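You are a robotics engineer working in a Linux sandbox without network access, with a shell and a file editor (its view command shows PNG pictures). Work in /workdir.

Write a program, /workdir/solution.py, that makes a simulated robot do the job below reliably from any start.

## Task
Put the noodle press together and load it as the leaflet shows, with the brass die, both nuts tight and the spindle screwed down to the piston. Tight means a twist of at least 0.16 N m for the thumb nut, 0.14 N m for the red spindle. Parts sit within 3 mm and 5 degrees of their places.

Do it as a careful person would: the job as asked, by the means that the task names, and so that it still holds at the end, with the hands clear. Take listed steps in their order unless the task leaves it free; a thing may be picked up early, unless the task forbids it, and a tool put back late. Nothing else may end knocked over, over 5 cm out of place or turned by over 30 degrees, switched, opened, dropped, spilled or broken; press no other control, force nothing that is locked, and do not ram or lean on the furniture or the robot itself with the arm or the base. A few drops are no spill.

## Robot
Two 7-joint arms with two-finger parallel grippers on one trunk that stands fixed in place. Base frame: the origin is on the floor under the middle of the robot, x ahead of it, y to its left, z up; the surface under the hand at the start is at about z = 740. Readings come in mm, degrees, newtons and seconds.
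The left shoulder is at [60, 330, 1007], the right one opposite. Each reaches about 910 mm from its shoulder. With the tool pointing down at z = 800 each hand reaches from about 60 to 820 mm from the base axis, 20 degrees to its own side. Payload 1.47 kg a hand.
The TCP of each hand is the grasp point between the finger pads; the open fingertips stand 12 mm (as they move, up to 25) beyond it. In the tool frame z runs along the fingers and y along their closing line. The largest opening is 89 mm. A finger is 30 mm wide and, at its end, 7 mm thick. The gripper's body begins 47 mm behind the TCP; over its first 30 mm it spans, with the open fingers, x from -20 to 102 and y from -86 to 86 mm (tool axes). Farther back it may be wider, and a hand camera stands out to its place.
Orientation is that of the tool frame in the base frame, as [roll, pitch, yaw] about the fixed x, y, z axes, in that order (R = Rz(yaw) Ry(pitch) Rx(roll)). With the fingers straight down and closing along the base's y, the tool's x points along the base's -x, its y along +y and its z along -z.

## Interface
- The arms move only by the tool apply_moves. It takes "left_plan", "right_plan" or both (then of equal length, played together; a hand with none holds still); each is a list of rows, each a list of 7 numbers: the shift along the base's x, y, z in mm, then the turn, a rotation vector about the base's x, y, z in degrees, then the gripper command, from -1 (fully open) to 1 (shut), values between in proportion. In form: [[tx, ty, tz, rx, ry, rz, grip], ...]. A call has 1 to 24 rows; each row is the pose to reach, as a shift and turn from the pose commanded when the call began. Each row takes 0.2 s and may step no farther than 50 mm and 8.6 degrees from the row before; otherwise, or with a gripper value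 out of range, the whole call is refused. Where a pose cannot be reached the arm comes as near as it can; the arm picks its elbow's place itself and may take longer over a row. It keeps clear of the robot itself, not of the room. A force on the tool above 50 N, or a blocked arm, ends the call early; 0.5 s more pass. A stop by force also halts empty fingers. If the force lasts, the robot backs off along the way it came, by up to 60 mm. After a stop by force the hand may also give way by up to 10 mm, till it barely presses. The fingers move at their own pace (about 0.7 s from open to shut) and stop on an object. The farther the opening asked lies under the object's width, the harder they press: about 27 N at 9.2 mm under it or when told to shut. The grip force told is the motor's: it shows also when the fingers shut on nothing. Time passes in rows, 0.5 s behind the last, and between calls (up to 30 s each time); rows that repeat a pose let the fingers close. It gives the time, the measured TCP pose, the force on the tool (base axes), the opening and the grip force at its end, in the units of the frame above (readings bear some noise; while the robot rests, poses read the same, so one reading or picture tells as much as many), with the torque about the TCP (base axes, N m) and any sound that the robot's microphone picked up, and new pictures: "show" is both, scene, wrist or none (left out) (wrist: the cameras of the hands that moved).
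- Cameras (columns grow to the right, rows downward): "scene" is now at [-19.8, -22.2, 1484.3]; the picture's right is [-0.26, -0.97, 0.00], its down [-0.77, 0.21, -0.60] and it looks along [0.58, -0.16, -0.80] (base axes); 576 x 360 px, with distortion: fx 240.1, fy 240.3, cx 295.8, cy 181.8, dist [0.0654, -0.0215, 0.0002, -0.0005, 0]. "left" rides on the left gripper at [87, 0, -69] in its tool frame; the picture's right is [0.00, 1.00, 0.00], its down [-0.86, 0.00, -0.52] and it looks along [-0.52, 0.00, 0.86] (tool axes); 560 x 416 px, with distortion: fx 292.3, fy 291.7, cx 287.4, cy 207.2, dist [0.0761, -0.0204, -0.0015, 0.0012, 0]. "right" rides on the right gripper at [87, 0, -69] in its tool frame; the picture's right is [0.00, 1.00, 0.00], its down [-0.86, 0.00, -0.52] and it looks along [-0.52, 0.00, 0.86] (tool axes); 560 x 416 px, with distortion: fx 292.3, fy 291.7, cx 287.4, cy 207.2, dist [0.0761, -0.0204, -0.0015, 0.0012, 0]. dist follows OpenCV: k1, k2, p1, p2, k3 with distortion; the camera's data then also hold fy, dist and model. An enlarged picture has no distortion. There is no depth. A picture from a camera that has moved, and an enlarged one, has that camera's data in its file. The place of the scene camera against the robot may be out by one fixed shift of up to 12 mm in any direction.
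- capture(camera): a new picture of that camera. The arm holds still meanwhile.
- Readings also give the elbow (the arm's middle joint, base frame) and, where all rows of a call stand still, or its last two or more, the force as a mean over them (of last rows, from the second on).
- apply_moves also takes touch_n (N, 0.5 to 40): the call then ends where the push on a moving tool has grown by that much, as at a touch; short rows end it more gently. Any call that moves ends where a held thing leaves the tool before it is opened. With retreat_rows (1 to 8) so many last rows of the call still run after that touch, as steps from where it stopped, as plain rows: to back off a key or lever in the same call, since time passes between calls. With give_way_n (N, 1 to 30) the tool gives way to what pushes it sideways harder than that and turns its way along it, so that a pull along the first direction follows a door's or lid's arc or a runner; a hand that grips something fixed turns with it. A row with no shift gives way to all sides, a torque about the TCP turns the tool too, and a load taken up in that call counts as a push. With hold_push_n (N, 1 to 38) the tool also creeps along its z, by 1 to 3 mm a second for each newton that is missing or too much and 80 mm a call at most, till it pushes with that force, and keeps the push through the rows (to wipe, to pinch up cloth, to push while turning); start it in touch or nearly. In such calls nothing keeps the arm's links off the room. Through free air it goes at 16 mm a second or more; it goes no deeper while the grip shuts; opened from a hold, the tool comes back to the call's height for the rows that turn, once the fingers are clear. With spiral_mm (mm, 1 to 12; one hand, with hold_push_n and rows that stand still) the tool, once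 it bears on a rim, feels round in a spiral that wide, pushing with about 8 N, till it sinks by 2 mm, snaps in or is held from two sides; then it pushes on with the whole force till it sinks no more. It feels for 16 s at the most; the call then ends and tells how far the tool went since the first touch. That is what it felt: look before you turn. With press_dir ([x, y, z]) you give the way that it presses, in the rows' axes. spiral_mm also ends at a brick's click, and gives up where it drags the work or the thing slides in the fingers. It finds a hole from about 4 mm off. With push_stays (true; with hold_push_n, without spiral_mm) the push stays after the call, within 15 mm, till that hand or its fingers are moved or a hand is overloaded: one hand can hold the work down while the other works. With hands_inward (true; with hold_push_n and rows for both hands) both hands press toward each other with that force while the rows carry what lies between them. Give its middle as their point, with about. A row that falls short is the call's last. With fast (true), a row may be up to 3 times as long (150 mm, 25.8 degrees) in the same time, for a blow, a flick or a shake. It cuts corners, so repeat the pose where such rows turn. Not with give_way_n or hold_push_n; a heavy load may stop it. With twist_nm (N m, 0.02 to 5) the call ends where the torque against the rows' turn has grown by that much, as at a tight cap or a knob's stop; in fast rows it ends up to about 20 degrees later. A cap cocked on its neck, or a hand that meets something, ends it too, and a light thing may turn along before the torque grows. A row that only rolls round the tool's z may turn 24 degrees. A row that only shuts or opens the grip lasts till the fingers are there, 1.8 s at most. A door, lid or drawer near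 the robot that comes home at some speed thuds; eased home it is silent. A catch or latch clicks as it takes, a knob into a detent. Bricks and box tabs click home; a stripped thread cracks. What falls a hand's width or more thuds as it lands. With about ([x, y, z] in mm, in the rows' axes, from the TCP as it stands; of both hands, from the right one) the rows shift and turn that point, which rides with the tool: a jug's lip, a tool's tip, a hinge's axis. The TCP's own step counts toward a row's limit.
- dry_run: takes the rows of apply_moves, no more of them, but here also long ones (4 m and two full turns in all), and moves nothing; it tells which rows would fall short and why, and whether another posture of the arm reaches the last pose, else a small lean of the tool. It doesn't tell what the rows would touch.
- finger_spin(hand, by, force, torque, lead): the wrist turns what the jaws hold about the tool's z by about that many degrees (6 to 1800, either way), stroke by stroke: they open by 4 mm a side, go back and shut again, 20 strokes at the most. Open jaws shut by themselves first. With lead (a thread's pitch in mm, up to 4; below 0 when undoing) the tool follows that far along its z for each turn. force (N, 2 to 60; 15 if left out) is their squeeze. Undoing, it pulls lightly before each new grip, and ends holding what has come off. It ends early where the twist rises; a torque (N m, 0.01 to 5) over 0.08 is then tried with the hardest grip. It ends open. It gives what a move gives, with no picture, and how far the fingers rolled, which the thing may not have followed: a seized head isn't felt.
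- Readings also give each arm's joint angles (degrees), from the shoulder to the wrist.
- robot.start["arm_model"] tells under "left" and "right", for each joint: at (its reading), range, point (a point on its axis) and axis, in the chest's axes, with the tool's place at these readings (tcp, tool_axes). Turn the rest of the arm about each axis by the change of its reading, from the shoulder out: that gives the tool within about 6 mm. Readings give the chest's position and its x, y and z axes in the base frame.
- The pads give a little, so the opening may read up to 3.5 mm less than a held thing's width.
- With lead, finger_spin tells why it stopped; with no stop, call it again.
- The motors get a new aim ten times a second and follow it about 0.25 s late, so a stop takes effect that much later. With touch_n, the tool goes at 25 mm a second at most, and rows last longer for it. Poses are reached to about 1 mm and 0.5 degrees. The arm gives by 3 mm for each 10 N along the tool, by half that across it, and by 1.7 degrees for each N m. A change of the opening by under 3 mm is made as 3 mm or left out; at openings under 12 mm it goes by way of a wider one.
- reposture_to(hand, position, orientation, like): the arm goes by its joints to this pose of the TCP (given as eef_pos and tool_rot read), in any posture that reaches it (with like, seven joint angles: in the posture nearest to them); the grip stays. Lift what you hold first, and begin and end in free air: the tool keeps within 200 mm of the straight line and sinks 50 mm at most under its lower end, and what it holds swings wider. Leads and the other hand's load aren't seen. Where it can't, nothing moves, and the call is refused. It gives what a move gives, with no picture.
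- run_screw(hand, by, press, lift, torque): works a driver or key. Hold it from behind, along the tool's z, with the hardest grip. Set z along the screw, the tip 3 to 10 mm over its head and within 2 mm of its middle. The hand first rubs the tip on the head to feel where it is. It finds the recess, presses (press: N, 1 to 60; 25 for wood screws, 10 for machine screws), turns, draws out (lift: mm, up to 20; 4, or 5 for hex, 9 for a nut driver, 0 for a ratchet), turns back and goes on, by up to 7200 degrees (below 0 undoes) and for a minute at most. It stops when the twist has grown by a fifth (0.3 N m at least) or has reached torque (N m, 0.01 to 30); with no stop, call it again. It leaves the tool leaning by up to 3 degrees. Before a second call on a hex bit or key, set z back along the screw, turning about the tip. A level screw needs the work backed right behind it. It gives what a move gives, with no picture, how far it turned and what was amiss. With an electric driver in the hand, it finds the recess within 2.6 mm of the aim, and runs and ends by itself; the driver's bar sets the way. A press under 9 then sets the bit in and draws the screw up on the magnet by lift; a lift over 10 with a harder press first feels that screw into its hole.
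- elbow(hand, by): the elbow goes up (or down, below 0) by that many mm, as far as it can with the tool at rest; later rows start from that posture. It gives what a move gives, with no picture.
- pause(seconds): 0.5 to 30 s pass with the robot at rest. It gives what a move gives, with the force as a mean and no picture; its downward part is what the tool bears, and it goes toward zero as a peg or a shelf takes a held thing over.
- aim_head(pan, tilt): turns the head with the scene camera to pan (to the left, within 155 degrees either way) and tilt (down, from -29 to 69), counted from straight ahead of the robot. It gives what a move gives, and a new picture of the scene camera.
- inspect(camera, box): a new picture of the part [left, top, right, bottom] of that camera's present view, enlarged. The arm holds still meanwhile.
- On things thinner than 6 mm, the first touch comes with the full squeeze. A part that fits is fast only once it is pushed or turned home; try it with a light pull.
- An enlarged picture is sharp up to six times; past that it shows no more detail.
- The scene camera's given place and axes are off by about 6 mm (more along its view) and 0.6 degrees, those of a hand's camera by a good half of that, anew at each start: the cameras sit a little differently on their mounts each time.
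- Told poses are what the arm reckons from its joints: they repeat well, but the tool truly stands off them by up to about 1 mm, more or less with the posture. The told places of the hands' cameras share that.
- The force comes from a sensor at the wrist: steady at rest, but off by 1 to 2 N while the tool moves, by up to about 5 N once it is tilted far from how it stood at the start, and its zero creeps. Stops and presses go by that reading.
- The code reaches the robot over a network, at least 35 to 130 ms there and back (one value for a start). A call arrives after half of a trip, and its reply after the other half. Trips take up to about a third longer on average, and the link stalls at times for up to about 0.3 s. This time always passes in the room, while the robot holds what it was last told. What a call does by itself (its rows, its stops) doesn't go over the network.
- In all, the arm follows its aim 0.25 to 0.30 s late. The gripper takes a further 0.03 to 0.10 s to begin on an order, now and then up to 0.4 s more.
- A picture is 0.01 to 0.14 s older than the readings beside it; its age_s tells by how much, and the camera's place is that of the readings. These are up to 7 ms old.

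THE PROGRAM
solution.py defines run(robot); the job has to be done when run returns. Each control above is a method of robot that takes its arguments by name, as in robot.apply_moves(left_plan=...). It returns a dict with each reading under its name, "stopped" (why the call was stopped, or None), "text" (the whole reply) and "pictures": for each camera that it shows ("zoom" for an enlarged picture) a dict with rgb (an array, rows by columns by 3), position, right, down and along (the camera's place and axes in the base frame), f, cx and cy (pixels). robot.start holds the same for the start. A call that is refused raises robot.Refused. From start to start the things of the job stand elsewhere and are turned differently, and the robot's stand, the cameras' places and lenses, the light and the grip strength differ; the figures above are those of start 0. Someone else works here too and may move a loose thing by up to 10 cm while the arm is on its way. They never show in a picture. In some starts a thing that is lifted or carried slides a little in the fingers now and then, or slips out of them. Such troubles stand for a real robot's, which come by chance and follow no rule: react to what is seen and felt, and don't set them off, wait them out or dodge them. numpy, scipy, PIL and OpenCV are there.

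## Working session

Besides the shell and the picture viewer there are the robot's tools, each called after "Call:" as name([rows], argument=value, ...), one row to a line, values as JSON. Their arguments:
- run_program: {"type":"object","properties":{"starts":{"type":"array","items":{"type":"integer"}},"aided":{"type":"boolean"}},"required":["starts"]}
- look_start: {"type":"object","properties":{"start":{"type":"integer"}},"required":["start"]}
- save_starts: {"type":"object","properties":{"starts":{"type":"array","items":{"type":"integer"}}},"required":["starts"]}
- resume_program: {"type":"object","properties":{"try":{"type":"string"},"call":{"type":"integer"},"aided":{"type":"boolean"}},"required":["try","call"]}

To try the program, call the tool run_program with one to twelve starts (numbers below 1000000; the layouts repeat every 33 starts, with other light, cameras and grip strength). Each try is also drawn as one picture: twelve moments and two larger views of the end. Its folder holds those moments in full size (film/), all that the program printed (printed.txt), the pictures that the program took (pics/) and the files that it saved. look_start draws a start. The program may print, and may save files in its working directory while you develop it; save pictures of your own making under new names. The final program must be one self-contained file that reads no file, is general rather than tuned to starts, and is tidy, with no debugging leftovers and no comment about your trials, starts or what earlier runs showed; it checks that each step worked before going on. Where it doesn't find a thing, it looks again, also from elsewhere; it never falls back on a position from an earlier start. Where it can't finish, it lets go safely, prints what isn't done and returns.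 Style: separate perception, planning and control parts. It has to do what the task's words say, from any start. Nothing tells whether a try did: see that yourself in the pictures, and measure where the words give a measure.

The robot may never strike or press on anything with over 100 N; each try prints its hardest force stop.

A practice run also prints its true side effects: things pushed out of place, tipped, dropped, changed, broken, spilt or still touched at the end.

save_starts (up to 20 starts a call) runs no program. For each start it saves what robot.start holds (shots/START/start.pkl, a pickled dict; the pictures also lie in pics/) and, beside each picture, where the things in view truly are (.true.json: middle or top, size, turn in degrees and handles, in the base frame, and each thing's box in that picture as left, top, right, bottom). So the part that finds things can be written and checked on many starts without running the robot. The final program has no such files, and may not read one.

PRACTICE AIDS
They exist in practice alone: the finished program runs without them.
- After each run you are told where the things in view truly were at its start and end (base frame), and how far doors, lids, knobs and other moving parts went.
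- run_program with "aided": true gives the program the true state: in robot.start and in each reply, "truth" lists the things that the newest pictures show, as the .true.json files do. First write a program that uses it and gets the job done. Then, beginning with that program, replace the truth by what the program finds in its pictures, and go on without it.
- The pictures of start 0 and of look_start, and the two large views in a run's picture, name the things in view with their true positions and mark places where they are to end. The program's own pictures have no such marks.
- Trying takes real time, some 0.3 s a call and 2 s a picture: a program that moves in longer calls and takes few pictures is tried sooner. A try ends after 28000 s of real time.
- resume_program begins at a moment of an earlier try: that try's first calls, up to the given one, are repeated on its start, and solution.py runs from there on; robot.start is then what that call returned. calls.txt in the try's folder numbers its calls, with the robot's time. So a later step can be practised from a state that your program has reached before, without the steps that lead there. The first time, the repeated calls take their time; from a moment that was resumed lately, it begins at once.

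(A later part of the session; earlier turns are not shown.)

```bash
cd /workdir && cat src/0_head.py src/1_geometry.py
```

```text
"""Puts the rice noodle press together and loads it, in the order of its leaflet.

The file has five parts:
  geometry    frames, and models of the parts, the gripper and the room
  perception  finds the parts in pictures by laying their models over the edges seen
  planning    postures, clearances, grasps and routes
  control     arm motions, guarded descents, gripping and screwing
  the job     the leaflet's steps, each with its check and its remedies

Lengths are in mm, angles in degrees, poses are 4 x 4 matrices in the base frame.
"""
import collections
import functools
import itertools
import math

import cv2
import numpy as np
from numpy.lib.stride_tricks import sliding_window_view
from scipy.spatial.distance import cdist
from scipy.spatial.transform import Rotation


class Trouble(Exception):
    """A step didn't work; the text says what was seen or felt."""



class Dropped(Trouble):
    """What a hand held is no longer in it."""

# ======================================================================================
# Geometry
# ======================================================================================

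TABLE_Z = 740.0
X, Y, Z = np.eye(3)


def unit(v):
    v = np.asarray(v, float)
    return v / np.maximum(np.linalg.norm(v, axis=-1, keepdims=True), 1e-12)


def length(v):
    return float(np.linalg.norm(v))


def dot(a, b):
    return (a * b).sum(-1)


def wrap(degrees):
    return (degrees + 180.0) % 360.0 - 180.0


def bearing(v):
    return math.degrees(math.atan2(v[1], v[0]))


def angle_between(a, b):
    return math.degrees(math.acos(np.clip(unit(a) @ unit(b), -1.0, 1.0)))


def rotation(vector):
    """The matrix of a rotation vector given in degrees."""
    return cv2.Rodrigues(np.radians(np.asarray(vector, float)))[0]


def rotation_vector(matrix):
    return Rotation.from_matrix(matrix).as_rotvec(degrees=True)


def pose(place=(0, 0, 0), axes=None):
    frame = np.eye(4)
    frame[:3, 3] = place
    if axes is not None:
        frame[:3, :3] = axes
    return frame


def turn(vector):
    return pose(axes=rotation(vector))


def inverse(frame):
    return pose(-frame[:3, :3].T @ frame[:3, 3], frame[:3, :3].T)


def carry(frame, points):
    """Points given in a frame, or in each of an array of frames, in the parent's axes."""
    turned = np.asarray(points, float) @ np.swapaxes(frame[..., :3, :3], -1, -2)
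    return turned + (frame[:3, 3] if frame.ndim == 2 else frame[..., None, :3, 3])


def shifted(frame, shift):
    return pose(shift) @ frame


def backed(tool, way):
    """A tool's pose after it has drawn back along its own axis."""
    return tool @ pose(Z * -way)


def turned_about(frame, point, vector):
    """The frame after a turn about a point, both given in the parent's axes."""
    return pose(point) @ turn(vector) @ pose(-np.asarray(point, float)) @ frame


def swing(start, end):
    """The shortest rotation vector that takes one direction to another."""
    return unit(np.cross(start, end)) * angle_between(start, end)


def lean(frame):
    return angle_between(frame[:3, 2], Z)


def circle(radius, centre=(0.0, 0.0), count=72):
    angles = np.linspace(0, 2 * np.pi, count, endpoint=False)
    return np.stack([np.cos(angles), np.sin(angles)], 1) * np.reshape(radius, (-1, 1)) + centre


def rounded_box(half_x, half_y, radius):
    corners = []
    for quarter, signs in enumerate([(1, 1), (-1, 1), (-1, -1), (1, -1)]):
        angles = np.radians(90 * quarter + np.linspace(0, 90, 6))
        centre = np.multiply(signs, (half_x - radius, half_y - radius))
        corners.append(centre + radius * np.stack([np.cos(angles), np.sin(angles)], 1))
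    return np.vstack(corners)


class Section:
    """Tabulated signed distance to a flat figure."""

    def __init__(self, outline, holes=(), step=0.25):
        outline = np.asarray(outline, float)
        self.step = step
        self.low, self.high = outline.min(0) - 25.0, outline.max(0) + 25.0
        size = np.ceil((self.high - self.low) / step).astype(int) + 1
        mask = np.zeros(size[::-1], np.uint8)
        for figure, value in [(outline, 1)] + [(hole, 0) for hole in holes]:
            cv2.fillPoly(mask, [np.round((figure - self.low) / step * 16).astype(np.int32)], value, shift=4)
        outside, inside = (cv2.distanceTransform(m, cv2.DIST_L2, 5) for m in (1 - mask, mask))
        self.table = (outside - inside) * step

    def distance(self, u, v):
        near_u, near_v = np.clip(u, self.low[0], self.high[0]), np.clip(v, self.low[1], self.high[1])
        inner = self.table[((near_v - self.low[1]) / self.step + 0.5).astype(int),
                           ((near_u - self.low[0]) / self.step + 0.5).astype(int)]
        return inner + 0.8 * np.hypot(u - near_u, v - near_v)


def lathed(profile, x=0.0):
    """Distance function of a solid of revolution; its (radius, height) profile starts and ends on the axis."""
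    profile = np.asarray(profile, float)
    section = Section(np.vstack([profile, profile[::-1] * (-1, 1)]))
    return lambda p: section.distance(np.hypot(p[..., 0] - x, p[..., 1]), p[..., 2])


def tube(inner, outer, low, high):
    section = Section([(inner, low), (outer, low), (outer, high), (inner, high)])
    return lambda p: section.distance(np.hypot(p[..., 0], p[..., 1]), p[..., 2])


def slab(outline, low, high, holes=(), step=0.25):
    section = Section(outline, holes, step)

    def distance(p):
        side = section.distance(p[..., 0], p[..., 1])
        face = np.maximum(low - p[..., 2], p[..., 2] - high)
        return np.hypot(np.maximum(side, 0), np.maximum(face, 0)) + np.minimum(np.maximum(side, face), 0)
    return distance


def block(low, high):
    middle, half = np.add(low, high) / 2, np.abs(np.subtract(high, low)) / 2

    def distance(p):
        beyond = np.abs(p - middle) - half
        return np.linalg.norm(np.maximum(beyond, 0), axis=-1) + np.minimum(beyond.max(-1), 0)
    return distance


def loop(outline, height, weight=1.0, spacing=2.5):
    """A closed level edge, as rows of point, tangent and the weight it has in a fit."""
    closed = np.vstack([outline, outline[:1]])
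    run = np.concatenate([[0], np.cumsum(np.linalg.norm(np.diff(closed, axis=0), axis=1))])
    at = np.linspace(0, run[-1], max(20, int(run[-1] / spacing)), endpoint=False)

    def point(s):
        return np.stack([np.interp(s % run[-1], run, closed[:, 0]), np.interp(s % run[-1], run, closed[:, 1]),
                         np.full(len(s), float(height))], 1)
    return np.hstack([point(at), unit(point(at + 0.4) - point(at - 0.4)), np.full((len(at), 1), weight)])


def ring(radius, height, weight=1.0, x=0.0):
    return loop(circle(radius, (x, 0.0), 180), height, weight)


def patch(outline, height):
    return np.hstack([outline, np.full((len(outline), 1), float(height))])


class Shape:
    """A rigid thing in its own frame: z is up and its foot is at z = 0 when it stands as in the press.

    edges: its sharp edges; shafts: (x, radius, low, high, weight) of upright cylinders, which show an outline;
    spots: points on its faces that show its colour; period: the turn about z after which it looks the same;
    tilts: the turns about its x axis with which it may rest on the table, the usual one first.
    """

    def __init__(self, name, solids, edges, shafts=(), spots=(), colour=None, period=0, tilts=(0,)):
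        self.name, self.solids, self.shafts, self.colour = name, solids, shafts, colour
        self.period, self.tilts = period, tilts
        self.edges = np.vstack(edges)
        self.spots = np.vstack(spots)
        hoops = [patch(circle(radius, (x, 0), 12), z) for x, radius, low, high, _ in shafts
                 for z in np.linspace(low, high, 2 + int((high - low) / 12))]
        self.skin = np.vstack([self.edges[::2, :3]] + hoops)
        self.height = self.skin[:, 2].max()
        self.middle = np.array([0.0, 0.0, self.height / 2])
        self.radius = np.linalg.norm(self.skin - self.middle, axis=1).max()
        self._contours = {}

    def resting(self, tilt, yaw=0.0, place=(0.0, 0.0)):
        """Its frame when it rests on the table with its middle over a place."""
        frame = pose(axes=rotation(Z * yaw) @ rotation(X * tilt))
        height = TABLE_Z - (carry(frame, self.skin)[:, 2].min() if tilt else 0.0)
        return shifted(frame, np.append(np.subtract(place, carry(frame, self.middle)[:2]), height))

    def yaws(self, tilt, step):
        """The turns about the vertical in which it looks different."""
        span = 360 if tilt % 180 else self.period
        return np.linspace(0, span, max(1, round(span / step)), endpoint=False)

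    def distance(self, points):
        return np.min([solid(points) for solid in self.solids], axis=0)

    def contour(self, eye):
        """All edges and outlines for an eye at this place, hidden ones included."""
        rows = [self.edges]
        for x, radius, low, high, weight in self.shafts:
            heights = np.arange(low + 1.0, high - 0.5, 2.5)
            towards = eye[:2] - (x, 0.0)
            spread = math.acos(min(1.0, radius / max(length(towards), 1e-6)))
            for side in (-spread, spread):
                angle = math.atan2(towards[1], towards[0]) + side
                rows.append([(x + radius * math.cos(angle), radius * math.sin(angle), z, 0, 0, 1, weight)
                             for z in heights])
        return np.vstack(rows)

    def seen_from(self, direction):
        """The visible contour and colour spots for a far eye, kept per direction."""
        key = tuple(np.round(unit(direction) * 5))
        if key not in self._contours:
            eye = self.middle + 8 * max(self.radius, 100) * unit(key)
            contour = self.contour(eye)
            self._contours[key] = (contour[in_sight(contour[:, :3], eye, self.distance)],
                                   self.spots[in_sight(self.spots, eye, self.distance)])
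        return self._contours[key]


def in_sight(points, eye, distance):
    """Which points an eye sees past the solids of a distance function."""
    rays = unit(eye - points)
    far = np.minimum(np.linalg.norm(eye - points, axis=1) - 20.0, 320.0)
    run, free = np.full(len(points), 0.8), np.ones(len(points), bool)
    live = np.arange(len(points))
    for count in range(60):
        gap = distance(points[live] + rays[live] * run[live, None])
        free[live[gap < -0.45]] = False
        run[live] += np.maximum(gap, 0.7 + 0.04 * count)
        live = live[free[live] & (run[live] < far[live])]
        if not len(live):
            break
    return free


class Thing:
    """A shape at a pose."""

    def __init__(self, shape, frame, score=0.0):
        self.shape, self.frame, self.score = shape, frame, score

    @property
    def centre(self):
        return carry(self.frame, self.shape.middle)

    @property
    def skin(self):
        return carry(self.frame, self.shape.skin)

    def distance(self, points):
        return self.shape.distance((points - self.frame[:3, 3]) @ self.frame[:3, :3])


POST_X, POST_TOP = 80.0, 215.0


def model_stand():
    base = rounded_box(110, 60, 6)
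    post = [(0, 20), (9, 20), (9, 76), (6, 76), (6, 186), (5, 188), (4, 188), (4, 213.7), (3, POST_TOP), (0, POST_TOP)]
    edges = [loop(base, 27.5, 0.6), loop(base, 0.3, 0.15), ring(28.7, 26.4, 0.4)]
    solids, shafts = [slab(base, 0, 24), slab(base, 24, 28, [circle(28)])], []
    for x in (-POST_X, POST_X):
        solids.append(lathed(post, x))
        edges += [ring(9, 76, 0.5, x), ring(6, 186.6, 1.5, x), ring(4, 213.9, 1.0, x), ring(3, POST_TOP, 1.0, x)]
        shafts += [(x, 9, 34, 76, 0.5), (x, 6, 78, 186, 0.7), (x, 4, 190, 213, 2.0)]
    spots = patch(np.array(list(itertools.product((-100, -55, 55, 100), (-45, -22, 22, 45)))), 28)
    return Shape("stand", solids, edges, shafts, [spots], "grey", 180)


def model_dish():
    profile = [(0, 0), (27, 0), (27, 6), (38, 15), (44, 26), (45.5, 38), (42, 38), (40.5, 27), (35, 17), (24, 9), (0, 8)]
    edges = [ring(45.2, 37.2), ring(42.3, 38, 0.15), ring(44.3, 26, 0.2), ring(38, 15, 0.05), ring(27, 0, 0.1)]
    return Shape("dish", [lathed(profile)], edges, (), [patch(circle(r, count=8), z) for r, z in ((12, 9), (24, 10), (35, 18))],
                 "cream", tilts=(0, 180))


def model_cradle():
    half = np.array([(97.7, -12), (97.7, 12), (96.4, 16), (92.8, 18.4), (25, 37.6), (-25, 37.6), (-92.8, 18.4), (-96.4, 16)])
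    outline = np.vstack([half, -half])
    holes = [circle(23.5)] + [circle(6.6, (x, 0)) for x in (-POST_X, POST_X)]
    edges = [loop(outline, 16, 0.6), loop(outline, 0, 0.3), ring(23.8, 15.2), ring(23.7, 0.3, 0.4)]
    edges += [ring(6.5, 15.5, 1.5, x) for x in (-POST_X, POST_X)]
    spots = patch(np.array(list(itertools.product((-60, -40, 40, 60), (-15, 0, 15)))), 16)
    return Shape("cradle", [slab(outline, 0, 16, holes)], edges, (), [spots], "wood", 180)


def model_die(name, colour):
    profile = [(0, 0), (22.9, 0), (22.9, 8), (28.5, 8), (28.5, 19.1), (27.6, 20), (26.2, 20), (24.6, 18), (24.6, 12), (0, 12)]
    edges = [ring(28.5, 19.1), ring(26, 19.8, 0.6), ring(24.6, 18, 0.6), ring(24.7, 12.3, 0.4), ring(28.5, 8, 0.4), ring(22.9, 0, 0.2)]
    spots = [patch(circle(r, count=8), z) for r, z in ((9, 12), (20, 12), (27.5, 20), (14, 0))]
    return Shape(name, [lathed(profile)], edges, [(0, 28.5, 8, 20, 0.4)], spots, colour, tilts=(0, 180))


def model_barrel():
    edges = [ring(24, 69.5, 0.5), ring(21.9, 69.4), ring(24, 0.3, 0.4), ring(21.7, 0.3, 0.3)]
    spots = [patch(circle(22.8, count=12), z) for z in (0, 70)]
    return Shape("barrel", [tube(21.6, 24, 0, 70)], edges, [(0, 24, 0, 70, 0.4)], spots, "steel", tilts=(0, 90))


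def model_dough():
    profile = [(0, 0), (17.5, 0), (19.7, 2.5), (19.7, 50.5), (17.5, 53), (0, 53)]
    spots = [patch(circle(10, count=6), z) for z in (0, 53)] + [patch(circle(19.5, count=8), z) for z in (18, 38)]
    return Shape("dough", [lathed(profile)], [ring(18.9, 51.8), ring(18.9, 1)], [(0, 19.7, 3, 50, 1.0)], spots, "cream", tilts=(0, 90))


def model_piston():
    profile = [(0, 0), (19.5, 0), (20.8, 1.5), (20.8, 15.3), (19.5, 17), (9, 17), (9, 34), (0, 34)]
    edges = [ring(20.2, 16.2), ring(20.6, 1.2, 0.7), ring(8.9, 33.2)]
    spots = [patch(circle(15, count=8), z) for z in (0, 17)] + [patch(circle(4, count=3), 34)]
    return Shape("piston", [lathed(profile)], edges, [(0, 20.8, 1, 16, 1.0), (0, 9, 17, 33, 0.4)], spots, "black", tilts=(0, 90, 180))


def model_bar():
    outline = rounded_box(96, 14, 4)
    holes = [circle(7.3)] + [circle(4.6, (x, 0)) for x in (-POST_X, POST_X)]
    edges = [loop(outline, 13.7, 0.7), loop(outline, 0, 0.2), ring(12, 15.7), ring(8.1, 17, 0.7)]
    edges += [ring(4.5, 13.3, 2.0, x) for x in (-POST_X, POST_X)]
    spots = [np.array([(x, y, z) for x in (-62, -45, -28, 28, 45, 62)])
             for y, z in ((-7, 14), (7, 14), (0, 0), (-14, 7), (14, 7))]
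    return Shape("cross bar", [slab(outline, 0, 14, holes), tube(7.3, 12, 10, 16.6)], edges, (), spots, "steel", 180,
                 (0, 90, 180))


def model_nut():
    section = Section([(4.1, 0), (9, 0), (9, 7), (15, 7), (15, 16), (14, 17), (4.1, 17)])
    edges = [ring(14.05, 16.9), ring(14.9, 16, 0.3), ring(4.85, 16.9, 1.5), ring(15, 7.2, 0.4), ring(9, 0, 0.5), ring(4.8, 0, 1.0)]
    spots = [patch(circle(9.5, count=8), 17), patch(circle(12, count=8), 7), patch(circle(15, count=8), 12)]
    return Shape("thumb nut", [lambda p: section.distance(np.hypot(p[..., 0], p[..., 1]), p[..., 2])], edges,
                 [(0, 15, 7, 16, 0.5)], spots, "brass", tilts=(0, 180, 90))


SHAFT, KNOB_TOP = 48.0, 65.0


def model_spindle():
    lobes = 1 + 0.065 * np.cos(6 * np.linspace(0, 2 * np.pi, 144, endpoint=False))
    knob, top = circle(22.1 * lobes, count=144), circle(19.7 * lobes, count=144)
    edges = [loop(knob, KNOB_TOP - 3, 0.5), loop(knob, SHAFT + 0.5), loop(top, KNOB_TOP, 0.8), ring(4.5, 0.3)]
    solids = [slab(knob, SHAFT, KNOB_TOP - 3), slab(top, SHAFT, KNOB_TOP), lathed([(0, 0), (4.5, 0), (6.9, 3), (6.9, 50), (0, 50)])]
    spots = [patch(circle(14, count=6), z) for z in (SHAFT, KNOB_TOP)] + [patch(knob[::12], 55)]
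    return Shape("spindle", solids, edges, [(0, 6.9, 3, SHAFT, 1.0)], spots, "red", 60, (71, 180))


def model_rest():
    outline = rounded_box(28, 28, 3)
    return Shape("spindle rest", [slab(outline, 0, 30)], [loop(outline, 30), loop(outline, 0, 0.5), ring(8, 30)], (),
                 [patch(circle(18, count=8), 30)], "pine", 90)


def model_board():
    return Shape("dough board", [lathed([(0, 0), (38, 0), (38, 5), (0, 5)])], [ring(38, 5)], (),
                 [patch(circle(r, count=8), 5) for r in (14, 29)], "pine")


def model_leaflet():
    """The leaflet on its easel; it faces -x and its lower edge runs along y."""
    face = pose((0, 0, 1), rotation(Y * -64))
    edges = loop(rounded_box(148.5, 210, 0.5) + (148.5, 0), 0, spacing=8)
    edges = np.hstack([carry(face, edges[:, :3]), edges[:, 3:6] @ face[:3, :3].T, edges[:, 6:]])
    spots = [carry(face, [(u, v, 0) for u in (4, 293) for v in np.linspace(-200, 200, 9)]),
             carry(face, [(u, v, 0) for u in np.linspace(20, 280, 6) for v in (-206, 206)])]
    easel = Section([(0, 0), (180, 0), (180, 266), (135, 266)], step=1.0)
    return Shape("leaflet", [lambda p: np.maximum(easel.distance(p[..., 0], p[..., 2]), np.abs(p[..., 1]) - 210)],
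                 [edges], (), spots, "paper", 360)


TABLE_DEPTH = 700.0


def model_table():
    """The right end of the table top; x runs to the back and y to the left.

    Its solids are the walls behind and beside it and the things of the next work place.
    """
    front, right = -TABLE_DEPTH / 2, -500.0
    edges = loop(np.array([(front, right), (-front, right), (-front, 500), (front, 500)]), 0, spacing=12)
    edges = edges[edges[:, 1] < 499]
    edges[edges[:, 0] < front + 1, 2] = -25
    spots = [(x, y, 0) for x in (front + 20, -front - 25) for y in np.linspace(right + 25, 450, 10)]
    spots += [(x, right + 25, 0) for x in np.linspace(-270, 270, 7)]
    solids = [lambda p: np.minimum(-front - p[..., 0], p[..., 1] - right) + 5, block((front, 740, -50), (-front, 1500, 110))]
    return Shape("table", solids, [edges], (), [np.array(spots)], "teak", 360)


LEAFLET, TABLE = model_leaflet(), model_table()
STAND, DISH, CRADLE, BARREL, DOUGH = model_stand(), model_dish(), model_cradle(), model_barrel(), model_dough()
DIE, STEEL_DIE = model_die("brass die", "brass"), model_die("steel die", "steel")
PISTON, BAR, NUT, SPINDLE, REST, BOARD = model_piston(), model_bar(), model_nut(), model_spindle(), model_rest(), model_board()

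# The gripper, in the tool frame.
FULL_OPENING = 89.0
CAMERA_AT = pose((87, 0, -69), np.array([[0, 1, 0], [-0.8555, 0, -0.5179], [-0.5179, 0, 0.8555]]).T)


def fingertip(opening):
    """How far the fingertips stand beyond the TCP; the linkage swings them forward as they close."""
    return math.sqrt(55.0 ** 2 - (opening / 2 - 9.0) ** 2) - 30.0


def finger_blocks(opening):
    half, tip = opening / 2, fingertip(opening)
    blocks = []
    for side in (-1, 1):
        blocks += [((-15.5, side * half, tip - 38), (15.5, side * (half + 6), tip)),
                   ((-10, side * (half + 6), tip - 50), (10, side * (half + 12.5), tip - 7.5)),
                   ((-15, side * half, tip - 70), (15, side * (half + 20), tip - 38))]
    return blocks


def fingers_at(tool, opening):
    """Distance function of the two fingers."""
    solids, back = [block(low, high) for low, high in finger_blocks(opening)], inverse(tool)
    return lambda points: np.min([solid(carry(back, points)) for solid in solids], axis=0)
```

View /workdir/runs/011_start2/film.png

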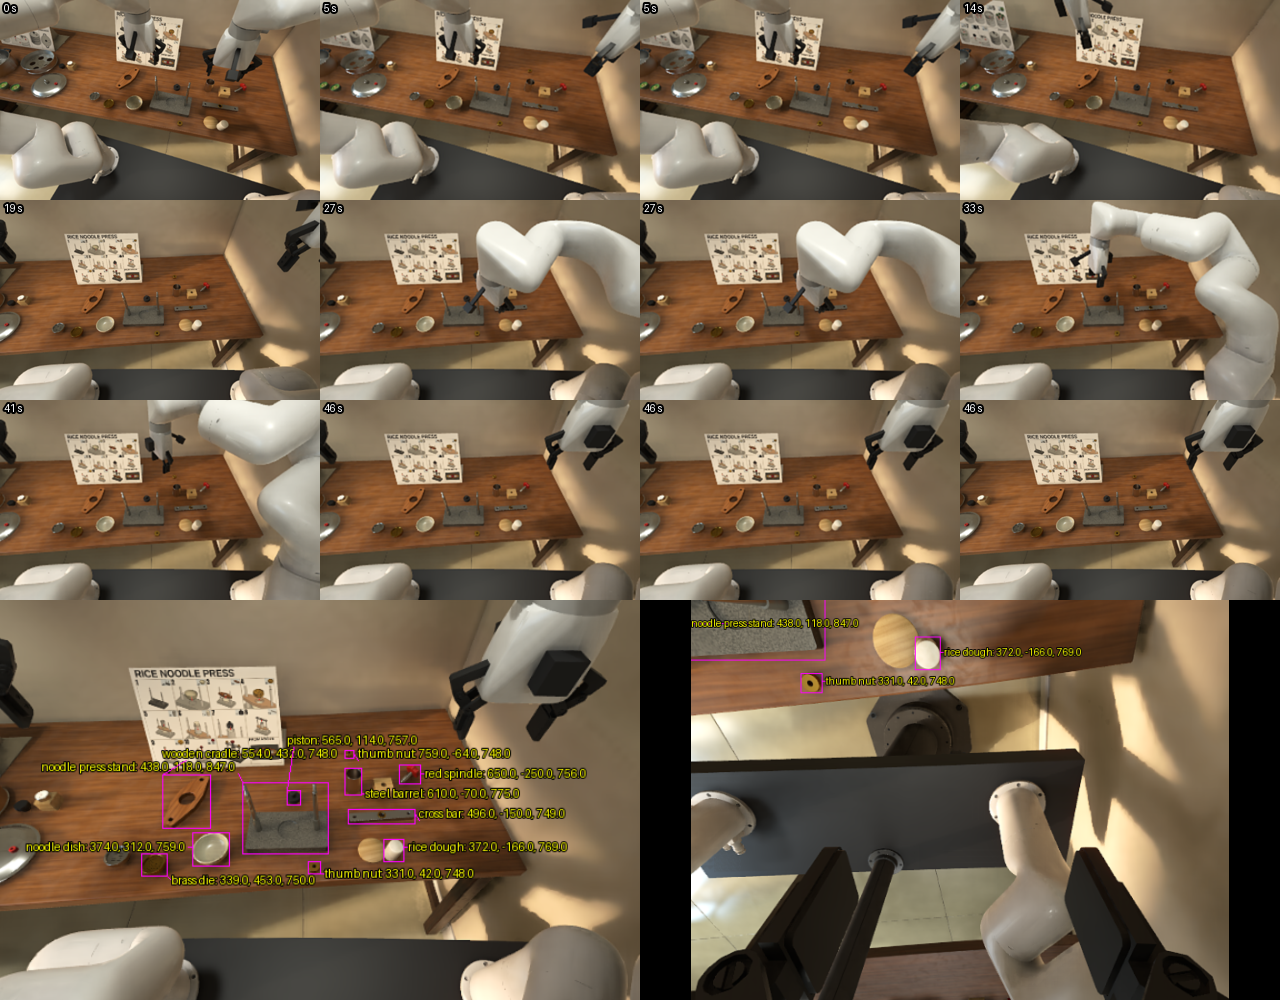

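```bash
cd /workdir && cat src/2_perception.py
```

```text
# ======================================================================================
# Perception
# ======================================================================================

class View:
    """A picture without distortion, and the pose of its camera (x right, y down, z along the view)."""

    def __init__(self, rgb, camera, f, cx, cy):
        self.rgb, self.camera, self.f, self.centre = rgb, camera, f, np.array([cx, cy], float)
        self.tones = np.log(rgb.astype(np.float32) + 6.0)
        self._slopes = self._hues = None

    @classmethod
    def of(cls, picture):
        axes = Rotation.from_matrix(np.stack([picture[k] for k in ("right", "down", "along")], 1)).as_matrix()
        return cls(np.asarray(picture["rgb"]), pose(picture["position"], axes), picture["f"], picture["cx"], picture["cy"])

    @classmethod
    def joined(cls, tiles):
        """One view from enlarged tiles that were taken from the same place."""
        f = tiles[0].f
        corners = np.array([[-t.centre * f / t.f, (t.rgb.shape[1::-1] - t.centre) * f / t.f] for t in tiles])
        centre, size = -corners[:, 0].min(0), np.ceil(corners[:, 1].max(0) - corners[:, 0].min(0)).astype(int)
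        total, weight = np.zeros((size[1], size[0], 3), np.float32), np.zeros((size[1], size[0]), np.float32)
        for tile in tiles:
            scale = f / tile.f
            affine = np.hstack([np.eye(2) * scale, (centre - tile.centre * scale)[:, None]])
            inside = np.pad(np.ones(np.subtract(tile.rgb.shape[:2], 2), np.uint8), 1)
            share = cv2.warpAffine(np.minimum(cv2.distanceTransform(inside, cv2.DIST_L1, 3), 8), affine, tuple(size)) + 1e-6
            total += share[..., None] * cv2.warpAffine(tile.rgb, affine, tuple(size), borderMode=cv2.BORDER_REPLICATE)
            weight += share
        return cls((total / weight[..., None]).astype(np.uint8), tiles[0].camera, f, *centre)

    @property
    def eye(self):
        return self.camera[:3, 3]

    def pixels(self, seen):
        """Pixels of points given in the camera's frame."""
        return self.centre + self.f * seen[..., :2] / np.maximum(seen[..., 2:], 1.0)

    def project(self, points):
        return self.pixels(carry(inverse(self.camera), points))

    def holds(self, pixels, border=3.0):
        return ((pixels > border) & (pixels < np.subtract(self.rgb.shape[1::-1], border + 1))).all(-1)

    def on_plane(self, pixels, height):
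        rays = np.concatenate([(pixels - self.centre) / self.f, np.ones(pixels.shape[:-1] + (1,))], -1) @ self.camera[:3, :3].T
        return self.eye + rays * (height - self.eye[2]) / np.minimum(rays[..., 2:], -1e-3)

    def slopes(self):
        """Gradients of the tones along columns and rows, and the size that counts as a clear edge."""
        if self._slopes is None:
            smooth = cv2.GaussianBlur(self.tones, (0, 0), 1.0)
            du, dv = (cv2.Sobel(smooth, cv2.CV_32F, *order, ksize=3, scale=0.125) for order in ((1, 0), (0, 1)))
            grain = np.median(np.sqrt((du[::3, ::3] ** 2 + dv[::3, ::3] ** 2).sum(-1)))
            self._slopes = du, dv, 0.015 + 1.5 * grain
        return self._slopes

    def hues(self):
        """Redness, blueness and brightness against those of the table's wood, which cancels the light's colour."""
        if self._hues is None:
            red, green, blue = cv2.split(cv2.GaussianBlur(self.tones, (0, 0), 1.0))
            hues = np.dstack([red - green, blue - green, (red + green + blue) / 3])
            some = hues[::4, ::4].reshape(-1, 3)
            wood = some[(np.abs(some[:, 0] - 0.42) < 0.2) & (np.abs(some[:, 1] + 0.5) < 0.22)]
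            self._hues = hues - (np.median(wood, axis=0) if len(wood) > 50 else np.float32((0.42, -0.5, 4.3)))
        return self._hues


def sample(image, pixels):
    flat = pixels.reshape(len(pixels), -1, 2).astype(np.float32)
    values = cv2.remap(image, flat[..., 0], flat[..., 1], cv2.INTER_LINEAR, borderMode=cv2.BORDER_REPLICATE)
    return values.reshape(pixels.shape[:-1] + image.shape[2:])


# --- fitting a model to the edges of pictures ----------------------------------------------

class EdgeSearch:
    """The edges of a picture that lie across the visible contour of a shape, within a reach in mm."""

    def __init__(self, view, shape, seen_pose, reach, hidden_by=None):
        self.view = view
        eye = inverse(seen_pose)[:3, 3]
        contour = shape.contour(eye)
        contour = contour[view.holds(view.pixels(carry(seen_pose, contour[:, :3])))]
        in_base = view.camera @ seen_pose

        def distance(points):
            own = shape.distance(points)
            return own if hidden_by is None else np.minimum(own, hidden_by(carry(in_base, points)) - 0.2)
        contour = contour[in_sight(contour[:, :3], eye, distance)] if len(contour) else contour
        self.points, self.weights = contour[:, :3], contour[:, 6]
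        if len(contour):
            self._measure(contour, seen_pose, reach)

    def _measure(self, contour, seen_pose, reach):
        view, seen = self.view, carry(seen_pose, self.points)
        self.start = view.pixels(seen)
        along = unit(view.pixels(carry(seen_pose, self.points + 0.1 * contour[:, 3:6])) - self.start)
        self.across = along[:, ::-1] * (1, -1)
        self.pixel = seen[:, 2] / view.f
        half = int(np.clip(reach / np.median(self.pixel), 4, 40))
        steps = np.arange(-half, half + 1.0)
        grid = (self.start[:, None, None] + steps[None, :, None, None] * self.across[:, None, None]
                + np.array([-2.0, 0.0, 2.0])[None, None, :, None] * along[:, None, None])
        du, dv, clear = view.slopes()
        du, dv = sample(du, grid).mean(2), sample(dv, grid).mean(2)
        cross, lengthwise = (np.linalg.norm(du * d[:, None, :1] + dv * d[:, None, 1:], axis=-1) for d in (self.across, along))
        before, here, after = cross[:, :-2], cross[:, 1:-1], cross[:, 2:]
        aligned = here ** 2 / (here ** 2 + 2 * lengthwise[:, 1:-1] ** 2 + 1e-12)
        self.strength = ((here >= before) & (here > after)) * aligned * here ** 2 / (here ** 2 + clear ** 2)
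        fraction = np.clip(0.5 * (before - after) / np.minimum(before - 2 * here + after, -1e-9), -0.5, 0.5)
        self.offsets = (steps[1:-1] + fraction) * self.pixel[:, None]

    def displacement(self, seen_pose):
        """How far each contour point has gone across its edge, in mm."""
        return ((self.view.pixels(carry(seen_pose, self.points)) - self.start) * self.across).sum(1) * self.pixel

    def _matches(self, moved, width):
        width = np.maximum(width, 0.7 * self.pixel)[:, None]
        return self.strength * np.exp(-0.5 * ((self.offsets - moved[:, None]) / width) ** 2)

    def pull(self, moved, width):
        """For each contour point, the way to the edges near it and the trust in it."""
        matches = self._matches(moved, width)
        total = matches.sum(1) + 1e-9
        return (matches * self.offsets).sum(1) / total - moved, self.weights * total / (total + 0.3)

    def support(self, moved):
        return self.weights * self._matches(moved, 0.45).max(1)


def fit_edges(sightings, poses_of, spread, widths=(2.0, 1.0, 0.5, 0.3)):
    """Finds the numbers for which the models lie on the edges seen.

    sightings: (view, shape, distance function of what may hide it); poses_of(numbers): each shape's pose in its
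    camera's frame; spread: how far from zero each number is expected. Gives the numbers and the share of the
    contour that lies on edges.
    """
    spread = np.asarray(spread, float)
    numbers, searches = np.zeros(len(spread)), []
    for stage, width in enumerate(widths):
        if stage % 2 == 0:
            searches = [EdgeSearch(view, shape, seen, 3 * width, hidden_by)
                        for (view, shape, hidden_by), seen in zip(sightings, poses_of(numbers))]
            if sum(len(s.points) for s in searches) < 12:
                return numbers, 0.0

        def moved_by(trial):
            return [s.displacement(seen) for s, seen in zip(searches, poses_of(trial)) if len(s.points)]
        used = [s for s in searches if len(s.points)]
        here = np.concatenate(moved_by(numbers))
        slope = np.stack([np.concatenate(moved_by(numbers + 0.05 * e)) - here for e in np.eye(len(spread))], 1) / 0.05
        for _ in range(6):
            miss, trust = map(np.concatenate, zip(*[s.pull(m, width) for s, m in zip(used, moved_by(numbers))]))
            weighted = slope.T * trust / (4 * max(width, 0.4) ** 2)
            numbers = numbers + np.linalg.solve(weighted @ slope + np.diag(spread ** -2), weighted @ miss - numbers / spread ** 2)
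    support = sum(s.support(m).sum() for s, m in zip(used, moved_by(numbers)))
    return numbers, float(support / sum(s.weights.sum() for s in used))


def fit_thing(views, thing, spread, hidden_by=None, widths=(2.0, 1.0, 0.5, 0.3), axes=None, riders=()):
    """Refines a thing's pose; spread: expected shifts along and turns about the given axes (the base's by default).

    riders: things that sit on it and move with it.
    """
    axes = np.eye(3) if axes is None else axes
    spread = np.asarray(spread, float)
    free, centre = np.flatnonzero(spread), thing.centre
    pairs = list(itertools.product(views, [thing, *riders]))

    def motion_of(numbers):
        change = np.zeros(6)
        change[free] = numbers
        return shifted(turned_about(np.eye(4), centre, axes @ change[3:]), axes @ change[:3])

    def poses_of(numbers):
        motion = motion_of(numbers)
        return [inverse(view.camera) @ motion @ each.frame for view, each in pairs]
    numbers, support = fit_edges([(view, each.shape, hidden_by and hidden_by(each)) for view, each in pairs],
                                 poses_of, spread[free], widths)
    return Thing(thing.shape, motion_of(numbers) @ thing.frame, support)


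def calibrate(views, stand, stand_spread, error_spread, hiders=None):
    """The error of a camera's told pose, and the stand's pose, from views of the stand."""
    def error_of(numbers):
        return pose(numbers[3:6], rotation(numbers[6:]))

    def frame_of(numbers):
        return shifted(stand.frame @ turn(Z * numbers[2]), (numbers[0], numbers[1], 0))
    numbers, support = fit_edges([(view, STAND, hider) for view, hider in zip(views, hiders or [None] * len(views))],
                                 lambda n: [inverse(view.camera @ error_of(n)) @ frame_of(n) for view in views],
                                 (*stand_spread, *error_spread), (5.0, 3.5, 2.0, 1.2, 0.7, 0.5, 0.3, 0.25))
    return error_of(numbers), Thing(STAND, frame_of(numbers), support)


def hider(things, fingers=None):
    """For any thing, the distance function of all else that may stand before it."""
    def before(target):
        solids = [thing.distance for thing in things if thing is not target and thing.shape is not DISH
                  and length((thing.centre - target.centre)[:2]) < thing.shape.radius + target.shape.radius + 90]
        solids += [fingers] if fingers else []
        return (lambda points: np.min([solid(points) for solid in solids], axis=0)) if solids else None
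    return before


# --- searching the table ---------------------------------------------------------------------

# Middle and spread of each colour's hues.
COLOURS = {
    "teak": ((0.0, 0.0, 0.0), (0.09, 0.12, 0.7)),
    "grey": ((-0.35, 0.36, 0.07), (0.08, 0.10, 0.35)),
    "cream": ((-0.32, 0.31, 0.75), (0.09, 0.12, 0.40)),
    "paper": ((-0.32, 0.33, 0.9), (0.09, 0.12, 0.35)),
    "wood": ((0.08, -0.11, 0.15), (0.07, 0.09, 0.35)),
    "pine": ((-0.16, 0.02, 0.5), (0.07, 0.12, 0.40)),
    "brass": ((-0.03, -0.62, -0.2), (0.16, 0.28, 0.60)),
    "steel": ((-0.28, 0.30, 0.2), (0.11, 0.14, 0.55)),
    "black": ((-0.34, 0.42, -0.55), (0.11, 0.13, 0.30)),
    "red": ((0.82, 0.18, -0.55), (0.28, 0.22, 0.70)),
}


def likeness(hues, colour):
    middle, spread = np.float32(COLOURS[colour])
    return np.exp(-0.5 * (((hues - middle) / spread) ** 2).sum(-1))


def colour_match(view, thing):
    """How well the faces of a thing that are in sight show its colour, from 0 to 1."""
    spots = thing.shape.seen_from(carry(inverse(thing.frame), view.eye) - thing.shape.middle)[1]
    pixels = view.project(carry(thing.frame, spots))
    pixels = pixels[view.holds(pixels)]
    return float(likeness(sample(view.hues(), pixels), thing.shape.colour).mean()) if len(pixels) else 0.0


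class Scan:
    """Slides a shape over a rectangle of the table and scores its contour and colour at each place and turn."""

    PATCH = 240.0

    def __init__(self, view, shape, low, high):
        self.view, self.shape = view, shape
        self.cell = cell = float(np.clip(shape.radius / 22, 2.0, 10.0))
        span = np.subtract(high, low)
        self.patches = np.ceil(span / self.PATCH).astype(int)
        self.side = np.ceil(span / self.patches / cell).astype(int)
        self.margin = int(shape.radius / cell) + 3
        self.origin = np.subtract(low, self.margin * cell)
        pixel = length(np.append(np.add(low, high) / 2, TABLE_Z) - view.eye) / view.f
        blur = max(0.6 * cell / pixel, 0.5)
        du, dv, clear = view.slopes()
        uu, vv, uv = ((a * b).sum(-1) for a, b in ((du, du), (dv, dv), (du, dv)))
        edges = cv2.GaussianBlur(np.dstack([uu - vv, 2 * uv]) / (uu + vv + (1.3 * clear) ** 2)[..., None], (0, 0), blur)
        edges *= 0.8 * math.hypot(blur, 1.0)
        edges /= np.maximum(np.linalg.norm(edges, axis=-1, keepdims=True), 1.0)
        self.field = np.dstack([edges, cv2.GaussianBlur(likeness(view.hues(), shape.colour), (0, 0), blur)]).astype(np.float32)
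        self.levels = {}

    def _level(self, level):
        """Edge directions (as doubled angles) and colour on a level plane, cut into all windows of a patch's size."""
        if level not in self.levels:
            view, cell = self.view, self.cell
            plane = np.array([[cell, 0, self.origin[0]], [0, cell, self.origin[1]], [0, 0, TABLE_Z + level * cell], [0, 0, 1]])
            lens = np.array([[view.f, 0, view.centre[0]], [0, view.f, view.centre[1]], [0, 0, 1]])
            size = self.patches * self.side + 2 * self.margin
            flat = cv2.warpPerspective(self.field, lens @ inverse(view.camera)[:3] @ plane, tuple(size),
                                       flags=cv2.INTER_LINEAR | cv2.WARP_INVERSE_MAP)
            self.levels[level] = sliding_window_view(np.ascontiguousarray(flat.transpose(2, 1, 0)), tuple(self.side), (1, 2))
        return self.levels[level]

    def _scores(self, frame, corner, centre):
        """The scores over the patch at a corner cell, for the shape at a frame over the patch's centre."""
        contour, spots = self.shape.seen_from(carry(inverse(frame), self.view.eye) - self.shape.middle)
        run = np.cumsum(contour[:, 6])
        contour = contour[np.searchsorted(run, np.linspace(0, run[-1], 49)[:-1] + run[-1] / 96)]
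        points = carry(frame, np.vstack([contour[:, :3], spots]))
        along = unit(self.view.project(carry(frame, contour[:, :3] + contour[:, 3:6])) - self.view.project(points[:48]))
        weights = np.zeros((len(points), 3), np.float32)
        weights[:48, :2] = np.stack([along[:, 1] ** 2 - along[:, 0] ** 2, -2 * along[:, 0] * along[:, 1]], 1) / 48
        weights[48:, 2] = 0.6 / max(len(spots), 1)
        levels = np.round((points[:, 2] - TABLE_Z) / self.cell).astype(int)
        flat = self.view.on_plane(self.view.project(points), (TABLE_Z + levels * self.cell)[:, None])
        cells = np.clip(np.round((flat[:, :2] - centre) / self.cell).astype(int), -self.margin, self.margin) + corner
        scores = np.zeros(self.side, np.float32)
        for level in np.unique(levels):
            mine = levels == level
            scores += np.tensordot(weights[mine].T, self._level(level)[:, cells[mine, 0], cells[mine, 1]], 2)
        return scores

    def candidates(self, tilt, count, yaws=None):
        """The best places and turns for the shape resting at a tilt."""
        shape = self.shape
        yaws = shape.yaws(tilt, math.degrees(1.7 * self.cell / shape.radius)) if yaws is None else yaws
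        best = np.zeros(self.patches * self.side, np.float32)
        best_yaw = best.copy()
        for index in itertools.product(*map(range, self.patches)):
            first = np.multiply(index, self.side)
            area = tuple(slice(a, a + n) for a, n in zip(first, self.side))
            centre = self.origin + (first + self.margin + self.side / 2) * self.cell
            if (carry(inverse(self.view.camera), np.append(centre, TABLE_Z))[2] > 20):
                scores = np.array([self._scores(shape.resting(tilt, yaw, centre), first + self.margin, centre) for yaw in yaws])
                best[area], best_yaw[area] = scores.max(0), yaws[scores.argmax(0)]
        found = []
        for _ in range(count):
            cell = np.array(np.unravel_index(best.argmax(), best.shape))
            place = self.origin + (cell + self.margin) * self.cell
            found.append(Thing(shape, shape.resting(tilt, best_yaw[tuple(cell)], place), float(best.max())))
            cv2.circle(best, tuple(map(int, cell[::-1])), int(0.6 * shape.radius / self.cell), 0, -1)
        return found


def refine(view, guess, others, fingers=None, slack=0.7):
    """Fits a thing that rests on the table or leans on the board; slack is the doubt in the table's height."""
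    shape, hidden_by = guess.shape, hider(others, fingers)
    widths = (2.5, 1.5, 0.8, 0.5, 0.4, 0.3)
    if shape is SPINDLE:
        rolled = [Thing(shape, guess.frame @ turn(Z * roll)) for roll in (0, 20, 40)]
        return max((fit_thing([view], each, (3, 3, 3, 3, 3, 12), hidden_by, widths, each.frame[:3, :3]) for each in rolled),
                   key=lambda thing: thing.score)
    yaw = 4.0 if shape.period or 10 < lean(guess.frame) < 170 else 0.0
    flat = fit_thing([view], guess, (4, 4, slack, 0, 0, yaw), hidden_by, widths)
    if shape is DOUGH or any(other.shape is BOARD and other.distance(guess.skin).min() < 3 for other in others):
        leaning = fit_thing([view], guess, (4, 4, 3, 6, 6, yaw), hidden_by, widths)
        return leaning if leaning.score > flat.score + 0.05 else flat
    return flat


def clashes(thing, others):
    """Whether a thing would take up the room of another."""
    return any(min(other.distance(thing.skin).min(), thing.distance(other.skin).min()) < -3.0
               or other.shape is thing.shape and length(other.centre - thing.centre) < 15
               for other in others if BOARD not in (other.shape, thing.shape) or other.shape is thing.shape)


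def search(view, shape, low, high, others, tilts=None, count=3, fingers=None, slack=0.7):
    """Things of a shape that a picture shows in a rectangle of the table, the surest first."""
    scan, found = Scan(view, shape, low, high), []
    screens = [other for other in others if other.shape is LEAFLET]
    for tilt in tilts or shape.tilts[:1]:
        for guess in scan.candidates(tilt, count):
            if guess.score > 0.55 and all(in_sight(guess.centre[None], view.eye, screen.distance)[0] for screen in screens):
                thing = refine(view, guess, others, fingers, slack)
                thing.colour = colour_match(view, thing)
                thing.rank = guess.score + thing.score
                if thing.score > 0.33 and not clashes(thing, others):
                    found.append(thing)
    return sorted(found, key=lambda thing: -thing.rank)


def find_room(view):
    """The table with its walls and the leaflet, in a wide picture of the head camera."""
    widths = (10, 7, 5, 4)
    table = Scan(view, TABLE, (450, -480), (920, 240)).candidates(0, 1, np.arange(-27, 27.1, 1.5))[0]
    table = fit_thing([view], table, (15, 15, 4, 0, 0, 2), widths=widths)
    leaflets = Scan(view, LEAFLET, (520, -400), (1000, 800)).candidates(0, 3, np.arange(-40, 40.1, 3))
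    leaflets = [each for each in leaflets if each.score > 0.85 and carry(inverse(table.frame), each.centre)[1] < 740]
    return table, [fit_thing([view], each, (15, 15, 4, 0, 0, 3), widths=widths) for each in leaflets[:1]]


ON_TABLE = [STAND, DISH, CRADLE, DIE, STEEL_DIE, BARREL, DOUGH, PISTON, BAR, NUT, NUT, SPINDLE, REST, BOARD]
WORK_AREA = (220.0, -700.0), (960.0, 720.0)


def find_all(view, scene):
    """The things on the table that the scene doesn't hold yet; of two that claim one place, the surer gets it."""
    missing = collections.Counter(ON_TABLE) - collections.Counter(thing.shape for thing in scene.things)
    claims = [thing for shape, count in missing.items() for thing in search(view, shape, *WORK_AREA, scene.things, count=count + 2, slack=3)]
    found = []
    for thing in sorted(claims, key=lambda thing: -thing.rank):
        if (missing[thing.shape] and thing.rank > 1.3 and thing.colour > 0.15 and scene.on_table(thing.centre[None])
                and not clashes(thing, found)):
            missing[thing.shape] -= 1
            found.append(thing)
    return found
```

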